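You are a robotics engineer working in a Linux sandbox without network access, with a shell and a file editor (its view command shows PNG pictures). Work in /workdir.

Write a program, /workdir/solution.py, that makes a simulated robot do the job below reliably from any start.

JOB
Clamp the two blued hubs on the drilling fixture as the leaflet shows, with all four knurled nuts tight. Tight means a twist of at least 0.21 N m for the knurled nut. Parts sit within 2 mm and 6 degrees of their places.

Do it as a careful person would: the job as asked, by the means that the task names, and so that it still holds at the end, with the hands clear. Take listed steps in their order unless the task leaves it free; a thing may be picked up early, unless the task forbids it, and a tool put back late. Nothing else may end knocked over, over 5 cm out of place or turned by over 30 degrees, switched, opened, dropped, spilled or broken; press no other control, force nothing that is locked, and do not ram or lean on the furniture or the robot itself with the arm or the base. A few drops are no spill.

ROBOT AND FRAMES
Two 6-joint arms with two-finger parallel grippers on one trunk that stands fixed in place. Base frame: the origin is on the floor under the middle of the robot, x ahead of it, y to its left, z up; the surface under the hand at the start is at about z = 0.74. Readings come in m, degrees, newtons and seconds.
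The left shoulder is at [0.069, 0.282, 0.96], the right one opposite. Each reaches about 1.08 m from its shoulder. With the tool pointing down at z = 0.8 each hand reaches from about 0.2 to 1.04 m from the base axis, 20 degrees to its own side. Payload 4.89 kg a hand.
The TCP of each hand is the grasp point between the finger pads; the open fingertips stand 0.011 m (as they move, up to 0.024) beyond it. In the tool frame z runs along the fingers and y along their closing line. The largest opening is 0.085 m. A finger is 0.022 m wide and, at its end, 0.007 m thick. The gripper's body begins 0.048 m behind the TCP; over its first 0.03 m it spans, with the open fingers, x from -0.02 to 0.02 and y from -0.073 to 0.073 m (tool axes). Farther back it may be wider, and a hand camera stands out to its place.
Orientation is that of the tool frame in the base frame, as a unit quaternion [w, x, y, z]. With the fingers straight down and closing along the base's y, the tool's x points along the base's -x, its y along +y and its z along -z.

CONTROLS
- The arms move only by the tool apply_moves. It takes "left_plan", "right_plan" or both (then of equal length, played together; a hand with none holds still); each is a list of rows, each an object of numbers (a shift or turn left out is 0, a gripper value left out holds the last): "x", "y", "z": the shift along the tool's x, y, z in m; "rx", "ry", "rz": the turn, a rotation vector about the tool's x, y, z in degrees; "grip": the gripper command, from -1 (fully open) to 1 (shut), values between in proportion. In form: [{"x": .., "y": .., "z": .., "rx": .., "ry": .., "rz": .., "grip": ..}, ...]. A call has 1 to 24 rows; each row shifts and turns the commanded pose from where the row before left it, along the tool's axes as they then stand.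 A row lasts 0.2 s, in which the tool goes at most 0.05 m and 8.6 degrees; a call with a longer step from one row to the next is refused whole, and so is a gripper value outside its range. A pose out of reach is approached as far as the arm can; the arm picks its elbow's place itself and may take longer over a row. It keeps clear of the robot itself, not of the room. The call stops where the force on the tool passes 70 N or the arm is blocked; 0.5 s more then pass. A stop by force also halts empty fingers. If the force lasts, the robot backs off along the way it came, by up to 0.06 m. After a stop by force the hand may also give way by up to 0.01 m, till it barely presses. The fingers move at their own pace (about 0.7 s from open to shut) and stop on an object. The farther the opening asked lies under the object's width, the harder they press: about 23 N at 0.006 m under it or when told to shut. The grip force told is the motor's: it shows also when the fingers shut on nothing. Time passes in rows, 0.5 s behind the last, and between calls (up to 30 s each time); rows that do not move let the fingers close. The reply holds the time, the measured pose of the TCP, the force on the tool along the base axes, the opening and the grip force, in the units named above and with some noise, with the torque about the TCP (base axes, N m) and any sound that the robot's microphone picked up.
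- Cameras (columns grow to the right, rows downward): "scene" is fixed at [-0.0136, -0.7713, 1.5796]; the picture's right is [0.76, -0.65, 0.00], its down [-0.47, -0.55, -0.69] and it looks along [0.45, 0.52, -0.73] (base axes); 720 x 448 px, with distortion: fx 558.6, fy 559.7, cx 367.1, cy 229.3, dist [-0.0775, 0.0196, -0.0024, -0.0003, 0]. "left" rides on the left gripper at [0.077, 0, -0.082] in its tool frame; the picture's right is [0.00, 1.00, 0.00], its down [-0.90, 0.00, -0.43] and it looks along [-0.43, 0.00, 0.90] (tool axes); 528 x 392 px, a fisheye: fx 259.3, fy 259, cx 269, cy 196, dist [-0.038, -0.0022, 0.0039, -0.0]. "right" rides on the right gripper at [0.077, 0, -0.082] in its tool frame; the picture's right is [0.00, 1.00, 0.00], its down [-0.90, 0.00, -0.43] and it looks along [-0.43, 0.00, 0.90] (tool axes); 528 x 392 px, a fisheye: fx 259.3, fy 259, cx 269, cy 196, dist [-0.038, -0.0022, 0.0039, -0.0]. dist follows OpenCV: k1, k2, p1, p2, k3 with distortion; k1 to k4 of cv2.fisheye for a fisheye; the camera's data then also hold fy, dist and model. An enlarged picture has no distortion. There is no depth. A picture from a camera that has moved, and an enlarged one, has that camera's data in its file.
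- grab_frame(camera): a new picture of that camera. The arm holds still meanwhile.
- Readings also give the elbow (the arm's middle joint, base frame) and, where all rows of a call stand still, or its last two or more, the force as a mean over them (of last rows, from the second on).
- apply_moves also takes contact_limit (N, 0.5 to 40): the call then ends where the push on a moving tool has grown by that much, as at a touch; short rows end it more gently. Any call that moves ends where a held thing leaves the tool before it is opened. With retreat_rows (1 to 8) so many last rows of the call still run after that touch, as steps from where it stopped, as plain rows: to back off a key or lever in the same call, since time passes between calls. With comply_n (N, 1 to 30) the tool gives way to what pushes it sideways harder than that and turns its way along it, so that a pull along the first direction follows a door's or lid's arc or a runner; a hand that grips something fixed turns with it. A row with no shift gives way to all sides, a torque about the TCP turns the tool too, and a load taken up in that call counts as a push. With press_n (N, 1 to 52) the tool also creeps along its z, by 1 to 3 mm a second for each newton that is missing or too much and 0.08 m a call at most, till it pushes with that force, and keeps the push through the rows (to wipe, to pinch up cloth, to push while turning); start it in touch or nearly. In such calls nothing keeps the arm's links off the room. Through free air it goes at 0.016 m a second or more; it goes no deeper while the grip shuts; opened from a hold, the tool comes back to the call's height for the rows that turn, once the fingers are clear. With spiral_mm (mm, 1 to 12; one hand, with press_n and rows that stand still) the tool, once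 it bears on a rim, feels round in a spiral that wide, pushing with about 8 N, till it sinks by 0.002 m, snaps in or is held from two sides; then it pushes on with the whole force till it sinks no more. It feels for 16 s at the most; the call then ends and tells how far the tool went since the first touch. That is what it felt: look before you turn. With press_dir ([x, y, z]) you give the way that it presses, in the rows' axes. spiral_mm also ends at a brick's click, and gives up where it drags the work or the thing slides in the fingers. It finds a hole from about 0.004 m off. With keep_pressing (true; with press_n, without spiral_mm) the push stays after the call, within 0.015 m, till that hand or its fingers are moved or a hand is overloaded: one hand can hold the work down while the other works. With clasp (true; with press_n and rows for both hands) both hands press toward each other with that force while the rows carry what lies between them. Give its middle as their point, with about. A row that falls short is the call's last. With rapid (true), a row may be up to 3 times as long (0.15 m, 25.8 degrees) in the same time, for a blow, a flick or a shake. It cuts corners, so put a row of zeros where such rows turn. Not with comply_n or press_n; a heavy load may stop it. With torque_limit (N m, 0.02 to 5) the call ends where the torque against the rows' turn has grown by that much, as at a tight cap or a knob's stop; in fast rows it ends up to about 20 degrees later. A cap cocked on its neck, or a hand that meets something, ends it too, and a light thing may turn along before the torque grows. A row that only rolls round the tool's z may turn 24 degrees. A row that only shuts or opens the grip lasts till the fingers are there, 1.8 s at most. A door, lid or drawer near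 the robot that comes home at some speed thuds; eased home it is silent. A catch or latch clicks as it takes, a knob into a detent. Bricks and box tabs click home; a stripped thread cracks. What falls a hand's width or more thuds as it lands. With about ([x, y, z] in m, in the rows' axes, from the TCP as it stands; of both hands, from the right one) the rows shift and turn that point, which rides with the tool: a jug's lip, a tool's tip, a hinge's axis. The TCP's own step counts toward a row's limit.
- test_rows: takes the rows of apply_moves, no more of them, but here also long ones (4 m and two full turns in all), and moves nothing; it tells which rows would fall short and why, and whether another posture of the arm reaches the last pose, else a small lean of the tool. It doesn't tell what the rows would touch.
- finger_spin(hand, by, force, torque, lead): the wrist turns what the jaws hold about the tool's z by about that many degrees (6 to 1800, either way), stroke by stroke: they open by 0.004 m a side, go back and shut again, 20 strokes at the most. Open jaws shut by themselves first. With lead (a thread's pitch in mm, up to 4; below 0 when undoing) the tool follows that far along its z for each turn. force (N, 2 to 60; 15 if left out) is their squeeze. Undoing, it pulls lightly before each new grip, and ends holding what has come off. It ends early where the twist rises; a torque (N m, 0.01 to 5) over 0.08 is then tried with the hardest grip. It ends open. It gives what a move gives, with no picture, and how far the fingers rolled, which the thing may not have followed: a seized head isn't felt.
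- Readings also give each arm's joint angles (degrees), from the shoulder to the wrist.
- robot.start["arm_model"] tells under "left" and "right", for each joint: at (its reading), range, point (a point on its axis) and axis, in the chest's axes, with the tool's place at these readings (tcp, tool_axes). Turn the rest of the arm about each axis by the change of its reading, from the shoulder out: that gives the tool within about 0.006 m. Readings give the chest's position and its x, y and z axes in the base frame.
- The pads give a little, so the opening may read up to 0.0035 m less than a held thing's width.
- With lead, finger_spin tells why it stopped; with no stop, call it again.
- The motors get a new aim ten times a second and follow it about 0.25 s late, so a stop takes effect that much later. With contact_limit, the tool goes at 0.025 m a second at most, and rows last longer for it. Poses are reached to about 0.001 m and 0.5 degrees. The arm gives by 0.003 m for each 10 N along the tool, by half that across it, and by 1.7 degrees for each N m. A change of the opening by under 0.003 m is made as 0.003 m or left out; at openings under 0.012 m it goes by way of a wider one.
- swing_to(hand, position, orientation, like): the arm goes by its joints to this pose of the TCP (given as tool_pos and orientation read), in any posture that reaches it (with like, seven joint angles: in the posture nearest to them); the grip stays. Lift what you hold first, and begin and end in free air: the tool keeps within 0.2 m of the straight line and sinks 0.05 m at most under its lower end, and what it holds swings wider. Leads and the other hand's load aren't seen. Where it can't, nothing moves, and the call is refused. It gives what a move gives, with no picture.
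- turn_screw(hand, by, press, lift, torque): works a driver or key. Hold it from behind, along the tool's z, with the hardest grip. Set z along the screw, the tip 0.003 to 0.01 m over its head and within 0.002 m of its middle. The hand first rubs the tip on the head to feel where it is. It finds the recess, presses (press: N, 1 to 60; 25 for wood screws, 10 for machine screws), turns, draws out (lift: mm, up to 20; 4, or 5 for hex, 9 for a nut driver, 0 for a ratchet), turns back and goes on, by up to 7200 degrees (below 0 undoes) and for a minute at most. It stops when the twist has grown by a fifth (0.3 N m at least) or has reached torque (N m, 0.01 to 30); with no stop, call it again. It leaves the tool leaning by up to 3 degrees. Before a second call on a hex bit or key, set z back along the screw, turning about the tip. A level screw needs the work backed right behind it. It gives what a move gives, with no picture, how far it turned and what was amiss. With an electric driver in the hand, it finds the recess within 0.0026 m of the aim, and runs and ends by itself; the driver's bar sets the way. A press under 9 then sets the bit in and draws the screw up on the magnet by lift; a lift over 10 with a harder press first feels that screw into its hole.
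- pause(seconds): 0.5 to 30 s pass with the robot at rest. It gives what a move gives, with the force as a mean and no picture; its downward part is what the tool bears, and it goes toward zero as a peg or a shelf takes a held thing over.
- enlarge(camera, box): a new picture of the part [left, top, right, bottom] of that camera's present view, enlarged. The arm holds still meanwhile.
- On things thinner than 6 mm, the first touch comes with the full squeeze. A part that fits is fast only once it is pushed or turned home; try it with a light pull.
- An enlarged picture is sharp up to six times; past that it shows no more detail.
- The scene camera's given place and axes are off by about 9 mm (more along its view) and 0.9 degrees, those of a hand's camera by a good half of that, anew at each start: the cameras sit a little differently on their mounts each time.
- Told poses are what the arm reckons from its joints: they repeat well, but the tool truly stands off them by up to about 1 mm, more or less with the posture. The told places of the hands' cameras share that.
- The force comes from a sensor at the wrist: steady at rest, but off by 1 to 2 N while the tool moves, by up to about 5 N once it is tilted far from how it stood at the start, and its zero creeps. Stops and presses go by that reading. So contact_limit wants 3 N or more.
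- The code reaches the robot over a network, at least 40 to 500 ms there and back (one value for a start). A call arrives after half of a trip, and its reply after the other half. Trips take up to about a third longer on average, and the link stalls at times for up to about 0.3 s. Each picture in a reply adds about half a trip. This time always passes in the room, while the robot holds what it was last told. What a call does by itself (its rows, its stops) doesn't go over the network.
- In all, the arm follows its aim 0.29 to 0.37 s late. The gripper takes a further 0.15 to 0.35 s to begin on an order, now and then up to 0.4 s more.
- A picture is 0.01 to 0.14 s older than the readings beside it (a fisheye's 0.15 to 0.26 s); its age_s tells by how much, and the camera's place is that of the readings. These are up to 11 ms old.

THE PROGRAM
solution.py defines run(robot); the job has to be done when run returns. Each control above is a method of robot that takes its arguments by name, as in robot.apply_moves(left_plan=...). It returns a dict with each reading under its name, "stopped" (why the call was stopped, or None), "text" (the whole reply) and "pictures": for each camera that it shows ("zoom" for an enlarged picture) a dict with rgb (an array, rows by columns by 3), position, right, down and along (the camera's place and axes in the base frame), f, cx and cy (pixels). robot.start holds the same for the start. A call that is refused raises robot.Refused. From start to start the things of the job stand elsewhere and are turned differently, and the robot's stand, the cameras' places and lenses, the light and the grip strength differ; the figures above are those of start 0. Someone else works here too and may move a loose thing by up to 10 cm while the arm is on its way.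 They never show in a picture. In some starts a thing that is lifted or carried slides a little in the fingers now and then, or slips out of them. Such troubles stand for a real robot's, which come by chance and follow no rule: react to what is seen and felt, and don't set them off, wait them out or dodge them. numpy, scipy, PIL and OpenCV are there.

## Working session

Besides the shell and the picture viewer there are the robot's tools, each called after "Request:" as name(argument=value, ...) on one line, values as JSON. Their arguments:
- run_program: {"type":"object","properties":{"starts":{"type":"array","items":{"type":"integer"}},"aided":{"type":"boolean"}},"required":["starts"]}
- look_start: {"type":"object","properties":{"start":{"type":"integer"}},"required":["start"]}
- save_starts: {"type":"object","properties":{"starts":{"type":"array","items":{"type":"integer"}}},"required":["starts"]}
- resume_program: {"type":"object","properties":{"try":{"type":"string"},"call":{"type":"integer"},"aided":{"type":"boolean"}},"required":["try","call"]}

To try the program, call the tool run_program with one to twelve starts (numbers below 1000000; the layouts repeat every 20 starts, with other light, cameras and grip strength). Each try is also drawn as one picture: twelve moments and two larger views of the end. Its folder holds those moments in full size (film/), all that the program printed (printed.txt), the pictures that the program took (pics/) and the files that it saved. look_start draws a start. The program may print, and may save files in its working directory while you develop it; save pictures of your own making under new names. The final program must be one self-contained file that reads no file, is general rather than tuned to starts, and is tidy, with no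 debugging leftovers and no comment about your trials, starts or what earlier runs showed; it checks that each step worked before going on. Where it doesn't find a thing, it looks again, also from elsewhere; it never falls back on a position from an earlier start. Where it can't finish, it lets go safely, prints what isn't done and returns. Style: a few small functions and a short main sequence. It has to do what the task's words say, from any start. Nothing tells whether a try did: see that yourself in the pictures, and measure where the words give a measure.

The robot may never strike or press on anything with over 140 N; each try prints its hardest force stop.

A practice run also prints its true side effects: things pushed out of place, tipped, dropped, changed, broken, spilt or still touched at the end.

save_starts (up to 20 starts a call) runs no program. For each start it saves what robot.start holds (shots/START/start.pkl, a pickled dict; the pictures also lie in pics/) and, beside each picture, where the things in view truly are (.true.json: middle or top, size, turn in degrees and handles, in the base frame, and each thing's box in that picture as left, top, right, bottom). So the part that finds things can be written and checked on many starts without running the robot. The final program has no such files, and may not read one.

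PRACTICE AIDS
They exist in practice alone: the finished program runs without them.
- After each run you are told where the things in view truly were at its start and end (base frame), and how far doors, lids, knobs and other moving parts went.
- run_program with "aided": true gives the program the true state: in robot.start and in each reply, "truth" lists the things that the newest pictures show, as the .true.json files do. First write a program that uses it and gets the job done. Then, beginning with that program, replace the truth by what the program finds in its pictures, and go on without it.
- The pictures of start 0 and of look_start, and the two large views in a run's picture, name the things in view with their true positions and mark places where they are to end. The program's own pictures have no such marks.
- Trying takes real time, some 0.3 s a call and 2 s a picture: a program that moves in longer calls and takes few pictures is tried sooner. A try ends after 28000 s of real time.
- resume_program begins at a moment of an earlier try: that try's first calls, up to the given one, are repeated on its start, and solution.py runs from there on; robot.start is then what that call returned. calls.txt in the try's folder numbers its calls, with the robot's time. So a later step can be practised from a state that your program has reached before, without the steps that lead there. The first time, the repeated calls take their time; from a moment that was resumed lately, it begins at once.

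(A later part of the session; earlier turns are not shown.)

```bash
cd /workdir; ls; wc -l src/*.py dev/*; cat dev/build.sh; cat src/10_base.py src/20_arm.py
```

```text
dev
pics
runs
shots
solution.py
src
start0
   79 src/10_base.py
  163 src/20_arm.py
  204 src/25_shapes.py
  195 src/30_view.py
  127 src/40_bench.py
   89 src/50_plan.py
  318 src/60_job.py
   64 dev/base.py
    2 dev/build.sh
   96 dev/cal.pkl
   10 dev/data.py
   32 dev/lib.py
   10 dev/mont.py
    3 dev/sum.sh
   26 dev/tail.py
   29 dev/vis.py
 1447 total
#!/bin/bash
cd /workdir; (for f in src/*.py; do cat $f; printf '\n\n'; done; cat dev/tail.py; [ -n "$1" ] && cat $1) > solution.py; python3 -c "exec(open('solution.py').read())"
"""Clamp the two hubs on the drilling fixture, in the order of the leaflet.

Lengths are in metres, angles in degrees and poses are 4x4 matrices in the base frame.
A part's own frame lies in the middle of its underside, with z up; a strap's x points to its nose.
"""
from dataclasses import dataclass, field
from functools import cached_property, lru_cache
from itertools import product

import cv2
import numpy as np
from numpy.linalg import inv, norm
from scipy.ndimage import map_coordinates
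from scipy.optimize import least_squares
from scipy.spatial.transform import Rotation

MM = 0.001
BENCH = 0.740
PLATE_HALF = np.array([110, 135]) * MM
PLATE_TOP = BENCH + 25 * MM


class Trouble(Exception):
    """A step did not work out."""


# ---------------------------------------------------------------- geometry

def frame(x=0.0, y=0.0, z=0.0, yaw=0.0, tilt=0.0):
    """A pose that is tilted about y and then turned about the vertical."""
    pose = np.eye(4)
    pose[:3, :3] = Rotation.from_euler("ZY", [yaw, tilt], degrees=True).as_matrix()
    pose[:3, 3] = x, y, z
    return pose


def nudge(step):
    """The pose for a shift and a rotation vector (radians), given as six numbers."""
    pose = frame(*step[:3])
    pose[:3, :3] = Rotation.from_rotvec(step[3:6]).as_matrix()
    return pose


def raised(pose, height):
    return frame(z=height) @ pose


def spun(pose, angle):
    """The pose, turned about the vertical through its own origin."""
    return frame(*pose[:3, 3], angle) @ frame(*-pose[:3, 3]) @ pose


def carry(pose, points):
    return np.asarray(points) @ pose[:3, :3].T + pose[:3, 3]


def heading(pose):
    return np.degrees(np.arctan2(-pose[0, 1], pose[1, 1]))


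def wrap(angle):
    return (angle + 180) % 360 - 180


def unit(vectors):
    return vectors / np.maximum(norm(vectors, axis=-1, keepdims=True), 1e-12)


def gap(pose, other):
    """Level distance between two poses."""
    return norm(pose[:2, 3] - other[:2, 3])


def fingertip(opening):
    """How far the fingertips stand beyond the TCP; they swing out as the jaws close."""
    return np.sqrt(0.0575 ** 2 - (opening / 2 - 0.0055) ** 2) - 0.033


FINGERS_DOWN = frame(tilt=180)


# ---------------------------------------------------------------- arms

def jaws(width):
    """The row that sets the jaws to this opening."""
    return {"grip": float(np.clip(1 - 2 * width / 0.085, -1, 1))}


class Arm:
    """One arm with its gripper and its hand camera."""

    TRAVEL_HEIGHT = BENCH + 0.17

    def __init__(self, robot, name):
        self.robot, self.name, self.reading = robot, name, robot.start
        self.side = 1 if name == "left" else -1
        self.base = np.add(robot.start["arm_model"][name]["point"][0], robot.start["chest position"])
        self.mount = np.eye(4)    # true camera pose within the told one
        self.bias = np.eye(4)     # brings this arm's told poses in line with the other's
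        self.aim = self.pose
        self.lens = robot.start["pictures"][name]
        self.camera = inv(self.pose) @ camera_pose(self.lens)
        self.fence = None         # pose of the leaflet; the hand crosses only in front of it
        self.other = None

    def read(self, key):
        return np.array(self.reading[f"{self.name}_{key}"])

    @property
    def pose(self):
        pose = frame(*self.read("tool_pos"))
        pose[:3, :3] = Rotation.from_quat(np.roll(self.read("orientation"), -1)).as_matrix()
        return self.bias @ pose

    def posture(self, pose):
        """Distance from shoulder to wrist, and the wrist's roll, with the tool at this pose."""
        wrist = pose[:3, 3] - 0.242 * pose[:3, 2] - self.base
        swing = np.arctan2(wrist[1], wrist[0]) + self.side * np.arcsin(0.134 / max(norm(wrist[:2]), 0.135))
        across = np.array([-np.sin(swing), np.cos(swing), 0])
        ahead = unit(np.cross(pose[:3, 2], across))
        stretch = norm(wrist - 0.1 * ahead + self.side * 0.134 * across)
        return stretch, np.degrees(np.arctan2(ahead @ pose[:3, 1], -ahead @ pose[:3, 0]))

    def between(self, start, end, step=0.04, turn=8.0):
        """Poses from start to end, turning the way that the wrist allows and skirting the arm's base."""
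        spin = wrap(heading(end) - heading(start))
        rolled = self.posture(start)[1] - self.posture(end)[1]
        spin += 360 * np.round((rolled - spin) / 360)
        lean = Rotation.from_matrix((inv(frame(yaw=spin) @ start) @ end)[:3, :3]).as_rotvec()
        shift = end[:3, 3] - start[:3, 3]
        radii = [min(norm(pose[:2, 3] - self.base[:2]), 0.4) for pose in (start, end)]

        def at(share):
            pose = frame(yaw=spin * share) @ start @ nudge(np.r_[0, 0, 0, lean * share])
            pose[:3, 3] = start[:3, 3] + shift * share
            out = pose[:2, 3] - self.base[:2]
            pose[:2, 3] += unit(out) * max(0.0, np.interp(share, (0, 1), radii) - norm(out))
            return pose

        length = 30 * norm(np.diff([at(share)[:3, 3] for share in np.linspace(0, 1, 31)], axis=0), axis=1).max()
        count = int(max(length / step, (abs(spin) + np.degrees(norm(lean))) / turn)) + 1
        return [at(share) for share in np.arange(1, count + 1) / count]

    def aloft(self, pose, height):
        """The poses that lead from this one up to the given height and out in front of the leaflet."""
        poses = [pose, raised(pose, max(0.0, height - pose[2, 3]))]
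        if self.fence is not None and poses[1][2, 3] < BENCH + 0.3:
            behind = carry(inv(self.fence), pose[:3, 3])[0]
            if behind > 0:
                poses.append(frame(*-behind * self.fence[:3, 0]) @ poses[1])
        return poses

    def route(self, start, target, **pace):
        """Poses that lead up, across and down to the target."""
        height = max(self.TRAVEL_HEIGHT, min(start[2, 3], target[2, 3]))
        corners = self.aloft(start, height) + self.aloft(target, height)[::-1]
        return [pose for a, b in zip(corners, corners[1:]) if not np.allclose(a, b, atol=1e-5)
                for pose in self.between(a, b, **pace)]

    def rows(self, poses):
        steps = [inv(a) @ b for a, b in zip([self.aim] + poses, poses)]
        numbers = [np.r_[s[:3, 3], Rotation.from_matrix(s[:3, :3]).as_rotvec(degrees=True)] for s in steps]
        return [dict(zip(("x", "y", "z", "rx", "ry", "rz"), map(float, row))) for row in numbers]

    def can_reach(self, *targets):
        self.other.park()
        poses = [pose for start, target in zip((self.aim,) + targets, targets)
                 for pose in self.route(start, target, step=0.3, turn=60)]
        return "fall short" not in self.robot.test_rows(**{f"{self.name}_plan": self.rows(poses[:24])})["text"]

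    def note(self, reading, aim=None):
        """Keep a reply, and draw the remembered aim toward the measured pose."""
        self.reading = reading
        pose = self.pose
        off = inv(pose) @ (pose if aim is None else aim)
        turn = Rotation.from_matrix(off[:3, :3]).as_rotvec()
        on_track = norm(off[:3, 3]) < 1.2 * MM and norm(turn) < np.radians(0.7)
        self.aim = pose @ nudge(np.r_[off[:3, 3], turn] * (0.6 if on_track else 0.0))
        return reading["stopped"]

    def follow(self, poses, **options):
        """Run through the poses; returns why the arm stopped early, or None."""
        while poses:
            batch, poses = poses[:24], poses[24:]
            reading = self.robot.apply_moves(**{f"{self.name}_plan": self.rows(batch)}, **options)
            if self.note(reading, None if reading["stopped"] else batch[-1]):
                return reading["stopped"]
            if norm(self.aim[:3, 3] - batch[-1][:3, 3]) > 8 * MM and "press_n" not in options:
                return "out of reach"
        return None

    def move(self, target, step=0.04, **options):
        return self.follow(self.between(self.aim, target, step) + [target], **options)

    def travel(self, target):
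        stopped = self.follow(self.route(self.aim, target) + [target])
        if stopped or norm(self.pose[:3, 3] - target[:3, 3]) > 5 * MM:
            raise Trouble(f"the {self.name} arm did not get to its place ({stopped or 'out of reach'})")

    def rise(self):
        return self.move(self.aloft(self.aim, self.TRAVEL_HEIGHT)[1])

    @property
    def opening(self):
        return float(self.read("grip_width"))

    def act(self, rows, aim=None, **options):
        return self.note(self.robot.apply_moves(**{f"{self.name}_plan": rows}, **options), aim)

    def set_opening(self, width):
        self.act([jaws(width)], self.aim)

    def roll(self, angle, first, **options):
        """Run the first rows, then roll the wrist as fast as it goes."""
        count = int(abs(angle) / 23.5) + 1
        return self.act(first + [{"rz": angle / count}] * count, **options)

    def park(self):
        rest = frame(0.36, 0.66 * self.side, BENCH + 0.38, 45 * self.side) @ FINGERS_DOWN
        if gap(self.aim, rest) > 0.02:
            self.travel(rest)

    def overhead(self, spot, height, yaw, lean=0.0):
        """A reachable tool pose that has the camera as nearly as may be at this height over the spot."""
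        pose = frame(yaw=yaw, tilt=lean) @ FINGERS_DOWN
        pose[:3, 3] = np.r_[spot[:2], BENCH + height] - carry(pose, self.camera[:3, 3])
        while not 0.25 < self.posture(pose)[0] < 0.795:
            outward = unit(pose[:2, 3] - self.base[:2])
            pose[:2, 3] += outward * (0.01 if self.posture(pose)[0] < 0.5 else -0.01)
        return pose

    def look(self, point, radius):
        """An enlarged picture of the ball round this point."""
        local = carry(inv(self.pose @ self.camera @ self.mount), point)
        angle = np.arctan2(norm(local[:2]), local[2])
        middle = np.array([self.lens["cx"], self.lens["cy"]]) + self.lens["f"] * angle * unit(local[:2])
        size = np.array(self.lens["rgb"].shape[1::-1])
        half = np.clip(self.lens["f"] * np.arctan(radius / norm(local)), size[0] / 12, size[1] / 2)
        middle = np.clip(middle, half, size - half)
        box = [int(edge) for edge in np.r_[middle - half, middle + half]]
        picture = self.robot.enlarge(camera=self.name, box=box)["pictures"]["zoom"]
        return View(picture, self.pose, self.opening, self.mount, self.bias)
```

```bash
cd /workdir; cat src/25_shapes.py src/30_view.py
```

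```text
# ---------------------------------------------------------------- shapes (sizes in millimetres)

def circle(radius, height, x=0, y=0, count=24):
    angles = (np.arange(count) + 0.5) * 2 * np.pi / count
    return np.c_[x + radius * np.cos(angles), y + radius * np.sin(angles), np.full(count, height)] * MM


def grid(xs, ys, height):
    return np.array(list(product(xs, ys, [height]))) * MM


def rim(radius, height, out=0, x=0, y=0, count=24):
    """A round edge, as rows of point, direction and the side it is seen from (up, plus out times outward)."""
    radial = circle(1000, 0, count=count)
    return np.stack([circle(radius, height, x, y, count), np.cross([0, 0, 1], radial), out * radial + [0, 0, 1]], 1)


def line(start, end, facing=(0, 0, 1), count=12):
    start, end = np.array(start) * MM, np.array(end) * MM
    return np.array([[start + (end - start) * share, unit(end - start), facing]
                     for share in (np.arange(count) + 0.5) / count])


def rectangle(x, y, height, count):
    corners = [(x, y, height), (-x, y, height), (-x, -y, height), (x, -y, height)]
    return np.vstack([line(a, b, count=count) for a, b in zip(corners, corners[1:] + corners[:1])])


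def outline(x, y, height):
    return rectangle(x, y, height, 6)[:, 0]


def sheet(rises, ys):
    """Points on the sloping leaflet, counted from the middle of its lower edge."""
    return carry(frame(tilt=-60), grid(rises, ys, 0))


def disc(radius, height, x=0, y=0):
    """A solid column as middle, half sides, corner radius and height."""
    return np.array([x, y, 0, 0, radius, height]) * MM


def slab(half_x, half_y, height, x=0, y=0):
    return np.array([x, y, half_x, half_y, 0, height]) * MM


@dataclass(eq=False)
class Look:
    """How a thing appears in one resting pose."""
    rest: np.ndarray       # its pose on a level surface, before it is turned
    marks: list            # (colour, points, least share); the very first point is never green
    edges: list
    yaws: range = range(1)
    clarity: float = 1.0   # how plainly its edges show

    def __post_init__(self):
        self.edges = np.vstack(self.edges)


@dataclass(eq=False)
class Grip:
    """A way to hold a part: where the fingertips reach to, and how the tool stands."""
    width: float
    height: float
    lean: float = 0
    along: float = 0
    spin: float = 0
    corner: float = 7      # a leaning pad meets the part this far from its middle
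    cost: float = 0

    def __post_init__(self):
        self.width *= MM
        offset = frame(x=self.corner * MM * np.sign(self.lean), z=-fingertip(self.width))
        self.tool = frame(self.along * MM, 0, self.height * MM, self.spin, self.lean) @ FINGERS_DOWN @ offset
        self.cost += abs(self.lean) / 3


def leaning(width, height, leans=(0, 15, -15, 30, -30), **more):
    return [Grip(width, height + abs(lean) / 15, lean, **more) for lean in leans]


@dataclass(eq=False)
class Kind:
    name: str
    solids: list
    looks: list
    grips: list = ()
    entry: float = 0       # how far it goes down from first touch to its seat


UPRIGHT = np.eye(4)
POCKETS = (-65, 65)
PEGS = (-75, -25, 25, 75)

PLATE = Kind(
    "fixture",
    [slab(110, 135, 25)] + [disc(7, 33, x, y) for x, y in product((-98, 98), (-123, 123))]
    + [disc(4, 90, x, y) for x, y in product((-58, 58), POCKETS)],
    [Look(UPRIGHT,
          [("metal", grid((-30, 30), (0, -110, 110), 25), 0.5), ("metal", outline(100, 125, 25), 0.6),
           ("green", outline(130, 155, 25), 0.3), ("not green", outline(105, 130, 25), 0.6),
           ("not metal", outline(116, 141, 25), 0.3)],
          [rectangle(109.9, 134.9, 25, 30)]
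          + [rim(*edge, 0, y, 32) for edge in ((30.25, 25, 0), (29.25, 24, -1), (29.25, 13, -20)) for y in POCKETS]
          + [rim(*edge, x, y, 12) for edge in ((6.25, 25, 0), (5.25, 24, -1)) for x, y in product((-87, 87), POCKETS)],
          range(-30, 31, 3))])

BLOCK = Kind(
    "washer block", [slab(45, 100, 18)] + [disc(6, 26, -23, y) for y in PEGS],
    [Look(UPRIGHT,
          [("metal", grid((0,), (0, -90, 90, -50, 50), 18), 0.7), ("metal", outline(39, 94, 18), 0.7),
           ("green", outline(55, 110, 18), 0.4), ("not metal", grid((22.5,), PEGS, 18), 0.3)],
          [rectangle(45, 100, 18, 20)] + [rim(4.5, 18, 0, 22.5, y, 8) for y in PEGS], range(-90, 90, 3))])

LEAFLET = Kind(
    "leaflet", [slab(75 - x / 2, 212, 1.73 * x + 35, 75 + x / 2) for x in range(0, 150, 20)],
    [Look(UPRIGHT,
          [("metal", sheet((6,), (0, -100, 100, -200, 200)), 0.7), ("green", grid((-12,), range(-200, 201, 40), 0), 0.6),
           ("metal", sheet((20, 50, 80), (-204, 204)), 0.6), ("not metal", sheet((10, 25, 40), (-220, 220)), 0.6)],
          [line((0, -210, 0), (0, 210, 0), count=30)] + [line((0, y, 0), (50, y, 86.6)) for y in (-210, 210)],
          range(-30, 31, 2))])

RING = Kind(
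    "nest ring", [disc(29, 32)],
    [Look(UPRIGHT,
          [("brass", circle(26, 32), 0.45), ("not brass", circle(20, 32), 0.5), ("not brass", circle(32, 32), 0.5)],
          [rim(23.15, 30.75, -1), rim(24.4, 32), rim(27.75, 32), rim(28.95, 30.75, 1)])],
    leaning(58, 16), entry=12)

HUB = Kind(
    "hub", [disc(33, 37), disc(16, 72)],
    [Look(UPRIGHT,
          [("not green", circle(13, 72), 0.7), ("blue", circle(28, 37), 0.5), ("not blue", circle(13, 72), 0.5),
           ("not blue", circle(34, 37), 0.6)],
          [rim(9.95, 71, -1), rim(10.9, 72), rim(15, 72), rim(16, 71, 1), rim(18, 37.3, 20), rim(30.45, 37, 3, count=48)])],
    leaning(32, 44), entry=26)

POST = Kind(
    "heel post", [disc(9, 42), disc(3.5, 50)],
    [Look(UPRIGHT,
          [("not green", circle(6, 42, count=12), 0.8), ("not green", circle(1.5, 44, count=4), 0.6),
           ("metal", circle(6.5, 42, count=12), 0.4), ("not metal", circle(12, 42), 0.4), ("green", circle(17, 42), 0.3)],
          [rim(2.3, 50, count=12), rim(8.35, 42.1, 1), rim(8.9, 41.4), rim(9, 36, 20), rim(9, 30.5, 20)]),
     Look(frame(z=9 * MM, tilt=90),
          [("red", grid((-8,), (0, -4, 4), 33.3), 0.5), ("metal", grid((-8.5,), (-2, 2), 26), 0.3),
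           ("not green", np.array([[-9, 0, 14], [-9, 0, 20], [-9, 0, 40], [-5, 0, 3], [-5, 0, 8], [-3, 0, 47]]) * MM, 0.7),
           ("not metal", np.vstack([grid((0,), (-13, 13), z) for z in (5, 16, 26, 36, 46)]), 0.6),
           ("not red", np.array([[-9, 0, 24], [-9, 0, 41], [-3, 0, 48]]) * MM, 0.7),
           ("not metal", np.array([[-3, 0, -8], [-3, 0, -12], [-3, 0, 58]]) * MM, 0.6)],
          [rim(9, z, 20) for z in (11.3, 30.5, 36, 41.7)] + [rim(4.8, 0.3, 20, count=12)]
          + [line((0, y * r, low), (0, y * r, high), (-1, 0, 0), count)
             for y in (-1, 1) for r, low, high, count in ((5, 1, 9, 3), (9, 12, 41, 10), (3.5, 44, 49, 2))],
          range(0, 360, 6), clarity=0.45)],
    leaning(18, 21) + leaning(18, 29, cost=1) + leaning(18, 21, (-30, -45), corner=-3)
    + [Grip(18, 27, -90, along=6, corner=0)], entry=11)

STRAP = Kind(
    "strap", [slab(38, 12.5, 12, -1)],
    [Look(UPRIGHT,
          [("not green", grid((10, -34, 32), (0,), 9), 0.8), ("dark", outline(35, 10, 10) - [MM, 0, 0], 0.6),
           ("not dark", outline(43, 17, 7), 0.5)],
          [line((-38, y, 11.9), (17, y, 11.9)) for y in (-12.25, 12.25)]
          + [line((-38, y, 0), (36, y, 0), (0, y, -2)) for y in (-12.5, 12.5)]
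          + [line((x, -12, 0), (x, 12, 0), (x, 0, -6), 8) for x in (-39, 37)]
          + [line((x, -12, z), (x, 12, z), count=8) for x, z in ((-38.8, 11.9), (17.1, 12), (36.9, 4))]
          + [rim(*edge, count=16) for edge in ((5.35, 12), (4.4, 11, -1), (4.85, 12, 0, -29), (3.8, 11, -1, -29))],
          range(0, 360, 6))],
    [grip for along, spin in product((-4, 8, -16, -27), (0, 180))
     for grip in leaning(25, 2.5, along=along, spin=spin, cost=abs(along + 4) / 6)]
    + [grip for spin in (90, -90) for grip in leaning(76, 1.2, (0, 20, -20, 30, -30), along=-1, spin=spin, cost=8)],
    entry=34)

WASHER = Kind(
    "washer", [disc(11.5, 5)],
    [Look(UPRIGHT,
          [("not green", circle(8, 5, count=12), 0.8), ("metal", circle(8, 5), 0.5), ("green", circle(15, 3), 0.4),
           ("not metal", circle(1.5, 3, count=4), 0.5)],
          [rim(4.95, 5), rim(10.9, 5), rim(11.45, 4.4, 1)])],
    leaning(23, 0.9), entry=22)

NUT = Kind(
    "knurled nut", [disc(15, 17)],
    [Look(UPRIGHT,
          [("not green", circle(9, 17, count=12), 0.8), ("dark", circle(12.5, 17), 0.55), ("not dark", circle(20, 12), 0.6)],
          [rim(4.3, 16.1, -1, count=16), rim(5.15, 17, count=16), rim(13.85, 17), rim(14.9, 15.8), rim(14.9, 7.5, 20)])],
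    leaning(30, 5), entry=10)

LOOSE = (HUB, RING, STRAP, NUT, POST, WASHER)


@lru_cache
def hand_points(opening):
    """Points on the outside of the gripper and its camera, in the tool frame."""
    half, tip = opening / 2 / MM, fingertip(opening) / MM
    points = []
    for rise, thick in ((0, 7.5), (6, 14), (14, 14.5), (22, 15), (30, 20), (42, 31)):
        across = half + np.linspace(0, thick, 3)
        points.append(grid(np.linspace(-11, 11, 5), np.r_[across, -across], tip - rise))
    points += [grid((-20, -10, 0, 10, 20), np.linspace(-1, 1, 15) * (63 + half / 4), z) for z in (-46, -85)]
    points += [grid((-18, 0, 18), np.array([-60, -50, 50, 60]) * (1 + half / 200), -30)]
    points += [grid((-58, -45), (-20, 0, 20), z) for z in (-80, -118)]
    points += [grid((60, 80, 100), (-22, 0, 22), z) for z in (-76, -112)]
    points += [circle(radius, z, count=12) for radius, z in ((40, -100), (45, -150), (60, -190), (65, -245))]
    return np.vstack(points)
# ---------------------------------------------------------------- pictures

def camera_pose(picture):
    pose = frame(*picture["position"])
    axes = np.array([picture["right"], picture["down"], picture["along"]]).T
    pose[:3, :3] = Rotation.from_matrix(axes).as_matrix()
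    return pose


def ramp(values, zero, one):
    return np.clip((values - zero) / (one - zero), 0, 1)


def blur(image, sigma):
    return cv2.GaussianBlur(image, (0, 0), sigma)


class View:
    """An enlarged picture from a hand camera, with the camera's calibrated pose."""

    def __init__(self, picture, tool, opening, mount, bias):
        self.rgb = picture["rgb"].astype(np.float32)
        self.size = np.array(self.rgb.shape[1::-1])
        self.focal, self.centre = picture["f"], np.array([picture["cx"], picture["cy"]])
        self.tool, self.opening = tool, opening
        self.told = bias @ camera_pose(picture)
        self.pose = self.told @ mount

    def pixels(self, points):
        local = (points - self.pose[:3, 3]) @ self.pose[:3, :3]
        return self.focal * local[..., :2] / np.maximum(local[..., 2:], 1e-3) + self.centre

    def rays(self, pixels):
        flat = (pixels - self.centre) / self.focal
        return np.concatenate([flat, np.ones_like(flat[..., :1])], -1) @ self.pose[:3, :3].T

    def ground(self, pixels, height):
        """Where the rays through these pixels meet a level plane."""
        rays = self.rays(pixels)
        return self.pose[:3, 3] + rays * (height - self.pose[2, 3]) / np.minimum(rays[..., 2:], -0.05)

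    def shows(self, points):
        """Whether the points lie in the picture and not behind the gripper."""
        pixels = self.pixels(points)
        shown = ((pixels > 2) & (pixels < self.size - 3)).all(-1)
        eye = carry(inv(self.tool), self.pose[:3, 3])
        rays = carry(inv(self.tool), points) - eye
        for x in (12 * MM, 0.0, -12 * MM):
            share = (x - eye[0]) / np.minimum(rays[..., 0], -1e-6)
            y, z = eye[1] + share * rays[..., 1], eye[2] + share * rays[..., 2]
            finger = (abs(y) > self.opening / 2 - 1.5 * MM) & (z < fingertip(self.opening) + 2.5 * MM)
            shown &= ~((share < 1) & (finger | (z < -35 * MM)))
        return shown

    def steep(self, point):
        """Whether the camera looks down on the point steeply enough to trust what it misses."""
        return unit(self.pose[:3, 3] - point)[2] > 0.82

    def sample(self, image, points):
        column, row = np.moveaxis(np.clip(self.pixels(points) + 0.5, 0, self.size - 1).astype(int), -1, 0)
        return image[row, column]

    @cached_property
    def tones(self):
        """How much each pixel is of each colour, with the bench's green mat as the white balance."""
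        logs = np.log(blur(self.rgb, 1.0) + 3)
        mat = (logs[..., 1] > logs[..., 0] + 0.12) & (logs[..., 1] > logs[..., 2] + 0.09) & (logs[..., 1] > 4)
        reference = np.median(logs[mat], 0) if mat.mean() > 0.03 else np.log([84, 108, 84])
        red, light, blue = np.moveaxis(logs - reference - [0.26, 0, 0.26], -1, 0)
        warm, rosy = red - blue, red - light
        plain = ramp(abs(warm), 0.4, 0.25)
        green = ramp(light - (red + blue) / 2, 0.09, 0.18) * plain
        tones = {"green": green,
                 "metal": (1 - green) * plain * ramp(light, -0.45, -0.2),
                 "dark": (1 - green) * plain * ramp(light, 0.2, -0.05),
                 "brass": ramp(warm, 0.35, 0.6) * ramp(rosy, -0.05, 0.05) * ramp(light, -0.5, -0.25),
                 "blue": ramp(warm, -0.15, -0.35),
                 "red": ramp(rosy, 0.03, 0.3) * ramp(light - blue, 0.45, 0.25)}
        tones.update({f"not {name}": 1 - tone for name, tone in tones.items()})
        grid = np.dstack(np.meshgrid(*map(np.arange, self.size)))
        shown = self.shows(self.pose[:3, 3] + self.rays(grid))
        return {name: np.where(shown, tone, np.nan).astype(np.float32) for name, tone in tones.items()}

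    @cached_property
    def slopes(self):
        """The gradients of brightness, greenness and warmth, as complex numbers."""
        channels = self.rgb @ np.array([[1, 1, 1], [-1.2, 2.4, -1.2], [1, 0, -1]], np.float32).T
        rows, columns = np.gradient(blur(channels, max(0.9, self.focal / 900)), axis=(0, 1))
        return columns + 1j * rows

    @cached_property
    def grain(self):
        """Each pixel's edge direction with its angle doubled; near length one on a clear edge."""
        sigma = max(0.8, self.focal / 900)
        doubled = (self.slopes ** 2).sum(-1)
        energy = blur((abs(self.slopes) ** 2).sum(-1), sigma)
        return (blur(doubled.real, sigma) + 1j * blur(doubled.imag, sigma)) / (energy + 5 * np.median(energy))

    def project(self, edges, pose):
        """The edge points that can be seen with their shape at this pose: index, pixel and normal."""
        points, along, facing = carry(pose, edges[:, 0]), edges[:, 1] @ pose[:3, :3].T, edges[:, 2] @ pose[:3, :3].T
        seen = np.flatnonzero(self.shows(points) & (((self.pose[:3, 3] - points) * facing).sum(-1) > 0))
        pixels = self.pixels(points[seen])
        return seen, pixels, unit(self.pixels(points[seen] + along[seen] * MM) - pixels) @ [[0, 1], [-1, 0]]

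    def agreement(self, edges, pose, shifts=np.zeros(3)):
        """How well the picture's edges run along those of the shape: about 0 by chance, 1 at best."""
        seen, _, normals = self.project(edges, pose)
        grain = self.sample(self.grain, carry(pose, edges[seen, 0]) + shifts[..., None, :])
        return (grain * (normals @ [1, -1j]) ** 2).real.sum(-1) / max(len(seen), 0.3 * len(edges))

    def snap(self, pixels, normals, reach):
        """For each pixel, the clearest edge point within reach along its normal."""
        offsets = np.linspace(-reach, reach, int(4 * reach) + 3)
        columns, rows = np.moveaxis(pixels[:, None] + normals[:, None] * offsets[:, None], -1, 0)
        slopes = [map_coordinates(self.slopes[..., c], [rows, columns], order=1, mode="nearest") for c in range(3)]
        strength = norm((np.array(slopes) * (normals @ [1, -1j])[:, None]).real, axis=0)
        peaks = (strength[:, 1:-1] >= strength[:, :-2]) & (strength[:, 1:-1] >= strength[:, 2:])
        rated = peaks * strength[:, 1:-1] * np.exp(-(offsets[1:-1] / reach) ** 2)
        best = rated.argmax(1) + 1
        before, peak, after = (strength[np.arange(len(best)), best + k] for k in (-1, 0, 1))
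        fine = np.clip(0.5 * (after - before) / np.maximum(2 * peak - before - after, 1e-6), -1, 1)
        found = offsets[best] + fine * (offsets[1] - offsets[0])
        return pixels + normals * found[:, None], ramp(rated.max(1), 0, 3 * np.median(abs(self.slopes[::8, ::8])) + 1)


def fit(views, edges, where, slack, reaches):
    """Fit a shape's edges to the pictures.

    where(numbers, view) gives the shape's pose; the numbers start at zero and are expected to stay
    within slack. The search for edges narrows through reaches (millimetres). Returns the numbers.
    """
    numbers = np.zeros(len(slack))
    for reach in reaches:
        matches = []
        for view in views:
            pose = where(numbers * slack, view)
            seen, pixels, normals = view.project(edges, pose)
            span = max(1.5, reach * MM * view.focal / norm(pose[:3, 3] - view.pose[:3, 3]))
            found, weight = view.snap(pixels, normals, span)
            matches.append((view, edges[seen, 0], found, normals * weight[:, None] * 4 / span))

        def misses(guess):
            apart = [((view.pixels(carry(where(guess * slack, view), points)) - found) * normals).sum(-1)
                     for view, points, found, normals in matches]
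            return np.concatenate(apart + [guess])

        numbers = least_squares(misses, numbers, loss="soft_l1", max_nfev=15).x
    return numbers * slack


def tone_score(view, marks, spots, turned):
    """Rate places for a thing by its colours; returns the places that pass, and their scores."""
    scores = np.ones(len(spots))
    for tone, points, least in marks:
        values = view.sample(view.tones[tone], spots[:, None] + carry(turned, points))
        share = np.nansum(values, 1) / np.maximum(np.isfinite(values).sum(1), 0.75 * len(points))
        spots, scores = spots[share > least], (scores * share)[share > least]
    return spots, scores


def scan(view, look, level=BENCH, most=8):
    """The places where a thing's colours fit best, as (score, pose)."""
    step = 2 + len(look.yaws) // 20
    pixels = step * np.argwhere(view.tones["not green"][::step, ::step] > 0.5)[:, ::-1]
    rest = raised(look.rest, level)
    anchor = look.marks[0][1][0]
    seeds = view.ground(pixels, carry(rest, anchor)[2])
    table = []
    for yaw in look.yaws:
        turned = frame(yaw=yaw) @ rest
        spots, scores = tone_score(view, look.marks, seeds - carry(turned, anchor), turned)
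        table.append(np.c_[scores, spots[:, :2], np.full(len(spots), yaw)])
    table, found = np.vstack(table), []
    while len(table) and len(found) < most:
        score, x, y, yaw = table[table[:, 0].argmax()]
        found.append((score, frame(x, y, yaw=yaw) @ rest))
        table = table[norm(table[:, 1:3] - (x, y), axis=1) > 15 * MM]
    return found


def align(view, edges, pose, turns):
    """Of the poses within a few millimetres and these turns, the one that fits the picture's edges best."""
    shifts = grid(np.linspace(-6, 6, 21), np.linspace(-6, 6, 21), 0)
    ratings = np.array([view.agreement(edges, spun(pose, turn), shifts) for turn in turns])
    turn, shift = np.unravel_index(ratings.argmax(), ratings.shape)
    return frame(*shifts[shift]) @ spun(pose, turns[turn])


def refine(view, look, pose, edges, reaches):
    """Slide and turn a resting thing's pose onto its edges in the picture."""
    def where(numbers, _=None):
        return frame(*numbers[:2]) @ spun(pose, numbers[2])

    return where(fit([view], edges, where, [5 * MM, 5 * MM, 8 if len(look.yaws) > 1 else 1e-6], reaches))
```

```bash
cd /workdir; cat src/40_bench.py src/50_plan.py
```

```text
# ---------------------------------------------------------------- what is on the bench

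@dataclass(eq=False)
class Part:
    kind: Kind
    pose: np.ndarray
    look: Look = None
    quality: float = 0.0
    failed: list = field(default_factory=list)    # the grips that were tried on it in vain

    def __post_init__(self):
        self.look = self.look or self.kind.looks[0]

    @property
    def middle(self):
        return carry(self.pose, [0, 0, max(solid[5] for solid in self.kind.solids) / 2])

    def distance(self, points):
        """How far each point is from the part; about zero or less inside it."""
        solids = np.array(self.kind.solids)
        local = carry(inv(self.pose), points)[..., None, :]
        beside = norm(np.maximum(abs(local[..., :2] - solids[:, :2]) - solids[:, 2:4], 0), axis=-1) - solids[:, 4]
        return np.maximum(beside, np.maximum(local[..., 2] - solids[:, 5], -local[..., 2])).min(-1)


def distance(parts, points):
    return np.min([part.distance(points) for part in parts] + [np.ones(points.shape[:-1])], 0)


def in_sight(view, points, parts):
    """Whether nothing of these parts stands between the points and the camera."""
    rays = unit(view.pose[:3, 3] - points)
    along = np.array([2, 6, 10, 15, 20, 26, 33, 41, 50, 60, 72, 85, 100])[:, None, None] * MM
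    return (distance(parts, points + along * rays) > 0.3 * MM).all(0)


def locate(view, kind, look, pose, others):
    """Fit a part near this pose; its quality tells how well the picture's edges bear it out."""
    found = []
    turns = np.arange(-9, 10, 1.5) if len(look.yaws) > 1 else [0]
    for start in (pose, spun(pose, 180)) if kind is STRAP else (pose,):
        edges = look.edges[in_sight(view, carry(start, look.edges[:, 0]), others)]
        if len(edges) < 0.4 * len(look.edges):
            return Part(kind, pose, look)
        fitted = refine(view, look, align(view, edges, start, turns), edges, (1.2, 0.8, 0.5))
        found.append(Part(kind, fitted, look, view.agreement(edges, fitted) / look.clarity))
    return max(found, key=lambda part: part.quality)


class Bench:
    """The parts as they were last seen."""

    def __init__(self):
        self.furniture, self.seated, self.loose = {}, [], []
        self.spots = grid(range(200, 1001, 20), range(-700, 701, 20), BENCH / MM)
        self.on_mat = np.zeros(len(self.spots), bool)

    def others(self, part=None):
        return [other for other in [*self.furniture.values(), *self.seated, *self.loose] if other is not part]

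    def at_hand(self, kind):
        return [part for part in self.loose if part.kind is kind and len(part.failed) < 5]

    def find_furniture(self, kind, views):
        """Note the best sighting of a fixed thing; returns whether it is known now."""
        for view in views:
            for _, pose in scan(view, kind.looks[0], most=2):
                edges = kind.looks[0].edges
                pose = refine(view, kind.looks[0], pose, edges, (12, 6, 3, 1.5))
                quality = view.agreement(edges, pose) * np.sqrt(len(view.project(edges, pose)[0]) / len(edges))
                known = self.furniture.get(kind)
                if quality > (min(known.quality, 0.8 if gap(pose, known.pose) > 5 * MM else 1) if known else 0.62):
                    self.furniture[kind] = Part(kind, pose, quality=quality)
        return kind in self.furniture

    def candidates(self, view, kind, look):
        """Where a part of this kind may be in the picture, as (score, pose)."""
        pegs = PEGS if kind is WASHER and BLOCK in self.furniture else ()
        poses = [self.furniture[BLOCK].pose @ frame(-23 * MM, y * MM, 26 * MM) for y in pegs]
        return [(0.55, pose) for pose in poses if view.shows(carry(pose, circle(12, 5))).all()] + scan(view, look)

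    def sightings(self, view):
        """The loose parts in a picture; larger ones go first and explain away what they cover."""
        fixed, found = [*self.furniture.values(), *self.seated], []
        for kind in LOOSE:
            for look in kind.looks:
                for score, pose in self.candidates(view, kind, look):
                    top = carry(pose, look.marks[0][1]).mean(0, keepdims=True)
                    foot = np.r_[top[0, :2], BENCH + 4 * MM]
                    if score > 0.4 and in_sight(view, top, fixed + found)[0] and distance(found, foot) > 4 * MM:
                        part = locate(view, kind, look, pose, fixed + found)
                        if part.quality > max(0.52, 1.25 - score):
                            found.append(part)
        return found

    def update(self, view):
        """Take in a picture: note what it shows, and forget what it should have shown."""
        green = view.sample(view.tones["green"], self.spots[:, None] + circle(35, 0, count=12))
        self.on_mat |= view.shows(self.spots[:, None] + circle(35, 0, count=4)).all(1) & (green.mean(1) > 0.9)
        seen = self.sightings(view)
        for old in list(self.loose):
            same = [new for new in seen if new.kind is old.kind and norm(new.middle - old.middle) < 12 * MM]
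            points = carry(old.pose, old.look.edges[:, 0])
            if same:
                old.pose, old.look, old.quality = same[0].pose, same[0].look, same[0].quality
                seen.remove(same[0])
            elif view.shows(points).mean() > 0.9 and in_sight(view, points, self.others(old) + seen).mean() > 0.6:
                again = locate(view, old.kind, old.look, old.pose, self.others(old))
                if again.quality > 0.45:
                    old.pose = again.pose
                elif view.steep(old.middle):
                    self.loose.remove(old)
        for new in seen:
            rivals = [old for old in self.loose if min(old.distance(new.middle), new.distance(old.middle)) < 3 * MM]
            if all(new.quality > min(old.quality, 0.72) for old in rivals):
                self.loose = [old for old in self.loose if old not in rivals] + [new]

    def clearance(self, points, part=None):
        """The least distance of the points from everything but this part."""
        near = [other for other in self.others(part)
                if other.kind not in LOOSE or norm(other.middle - points[0]) < 0.3]
        return distance(near, points).min()

    def free_spots(self):
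        """Empty places on the green mat, those near the fixture first."""
        spots = self.spots[self.on_mat & (distance(self.others(), self.spots + [0, 0, 2 * MM]) > 0.06)]
        return sorted(spots, key=lambda spot: norm(spot - self.furniture[PLATE].pose[:3, 3]))
# ---------------------------------------------------------------- choosing a grasp

PLAY = 10 * MM      # how much wider than a part the jaws stand round it


@dataclass(eq=False)
class Plan:
    """One arm takes one part in one grip and puts it down."""
    cost: float
    arm: Arm
    part: Part
    grip: Grip
    start: np.ndarray    # the part's pose where it lies, turned as the grip needs it
    goal: np.ndarray     # the same where it is put
    place: Part          # what stands there afterwards


def stances(part):
    """The poses that look the same as the part's: an upright round part may be turned any way."""
    if len(part.look.yaws) > 1:
        return [part.pose]
    return [spun(part.pose, yaw) for yaw in range(0, 360, 15)]


def strain(arm, tool):
    """How awkward a tool pose is for the arm; infinite where it is out of reach."""
    stretch, roll = arm.posture(tool)
    lifted = arm.posture(raised(tool, max(0.0, arm.TRAVEL_HEIGHT - tool[2, 3])))[0]
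    shoulder = norm(carry(tool, [0, 0, -0.242])[:2] - arm.other.base[:2])
    if max(stretch, lifted) > 0.805 or stretch < 0.16 or shoulder < 0.28 or abs(roll) > 170:
        return np.inf
    return 12 * (ramp(lifted, 0.76, 0.805) + ramp(stretch, 0.33, 0.16) + ramp(shoulder, 0.36, 0.28)) + (roll / 120) ** 2


def crowding(bench, part, grip, tool):
    """How tight the room round the hand is; infinite where it would touch something."""
    points = carry(tool, np.vstack([hand_points(grip.width), hand_points(min(grip.width + PLAY, 0.085))]))
    room = bench.clearance(points, part)
    return np.inf if room < 1.5 * MM or points[:, 2].min() < BENCH + 0.8 * MM else 10 * ramp(room, 9 * MM, 0) ** 2


def holds(arms, bench, part, grip, margin=0.0):
    """For each arm that can hold the part so: the cost, and the part's stance."""
    best = {}
    for stance in stances(part):
        tool = stance @ grip.tool
        strains = {arm: strain(arm, tool) for arm in arms if tool[2, 2] < -0.45}
        hopeful = [arm for arm in strains if strains[arm] < best.get(arm, [np.inf])[0]]
        crowd = crowding(bench, part, grip, raised(tool, margin)) if hopeful else np.inf
        best.update({arm: (strains[arm] + crowd, stance) for arm in hopeful
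                     if strains[arm] + crowd < best.get(arm, [np.inf])[0]})
    return best


def choose(arms, bench, parts, places):
    """The cheapest plan that takes one of the parts to one of the places, or None."""
    plans, tested = [], set()
    grips = sorted(parts[0].kind.grips, key=lambda grip: grip.cost)
    for grip, next_cost in zip(grips, [grip.cost for grip in grips[1:]] + [np.inf]):
        picks = [(part, arm, *hold) for part in parts for arm, hold in holds(arms, bench, part, grip).items()]
        for place in places if picks else ():
            goals = holds(arms, bench, place, grip, 2 * MM)
            for part, arm, cost, start in picks:
                if arm in goals:
                    cost += grip.cost + goals[arm][0] + 3 * len(part.failed) + 5 * part.failed.count(grip) + 2 * gap(arm.aim, part.pose)
                    plans.append(Plan(cost + 5 * abs(part.pose[1, 3] - arm.base[1]), arm, part, grip, start,
                                      goals[arm][1], place))
        for plan in sorted(plans, key=lambda plan: plan.cost)[:20]:
            if plan.cost < next_cost + 3 and plan not in tested:
                tested.add(plan)
                if plan.arm.can_reach(plan.start @ plan.grip.tool, plan.goal @ plan.grip.tool):
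                    return plan
    return None


def choose_detour(arms, bench, parts, places):
    """A plan that lays a part on a free spot from where it can be taken to one of the places, or None."""
    spots = []
    for spot in bench.free_spots():
        if len(spots) < 8 and all(norm(spot - other) > 0.09 for other in spots):
            spots.append(spot)
    kind = parts[0].kind
    for look, spot in product(kind.looks, spots):
        for yaw in look.yaws[::10]:
            stop = Part(kind, frame(*spot, yaw) @ look.rest, look)
            plan = choose(arms, bench, parts, [stop])
            if plan and choose(arms, bench, [stop], places):
                return plan
    return None
```

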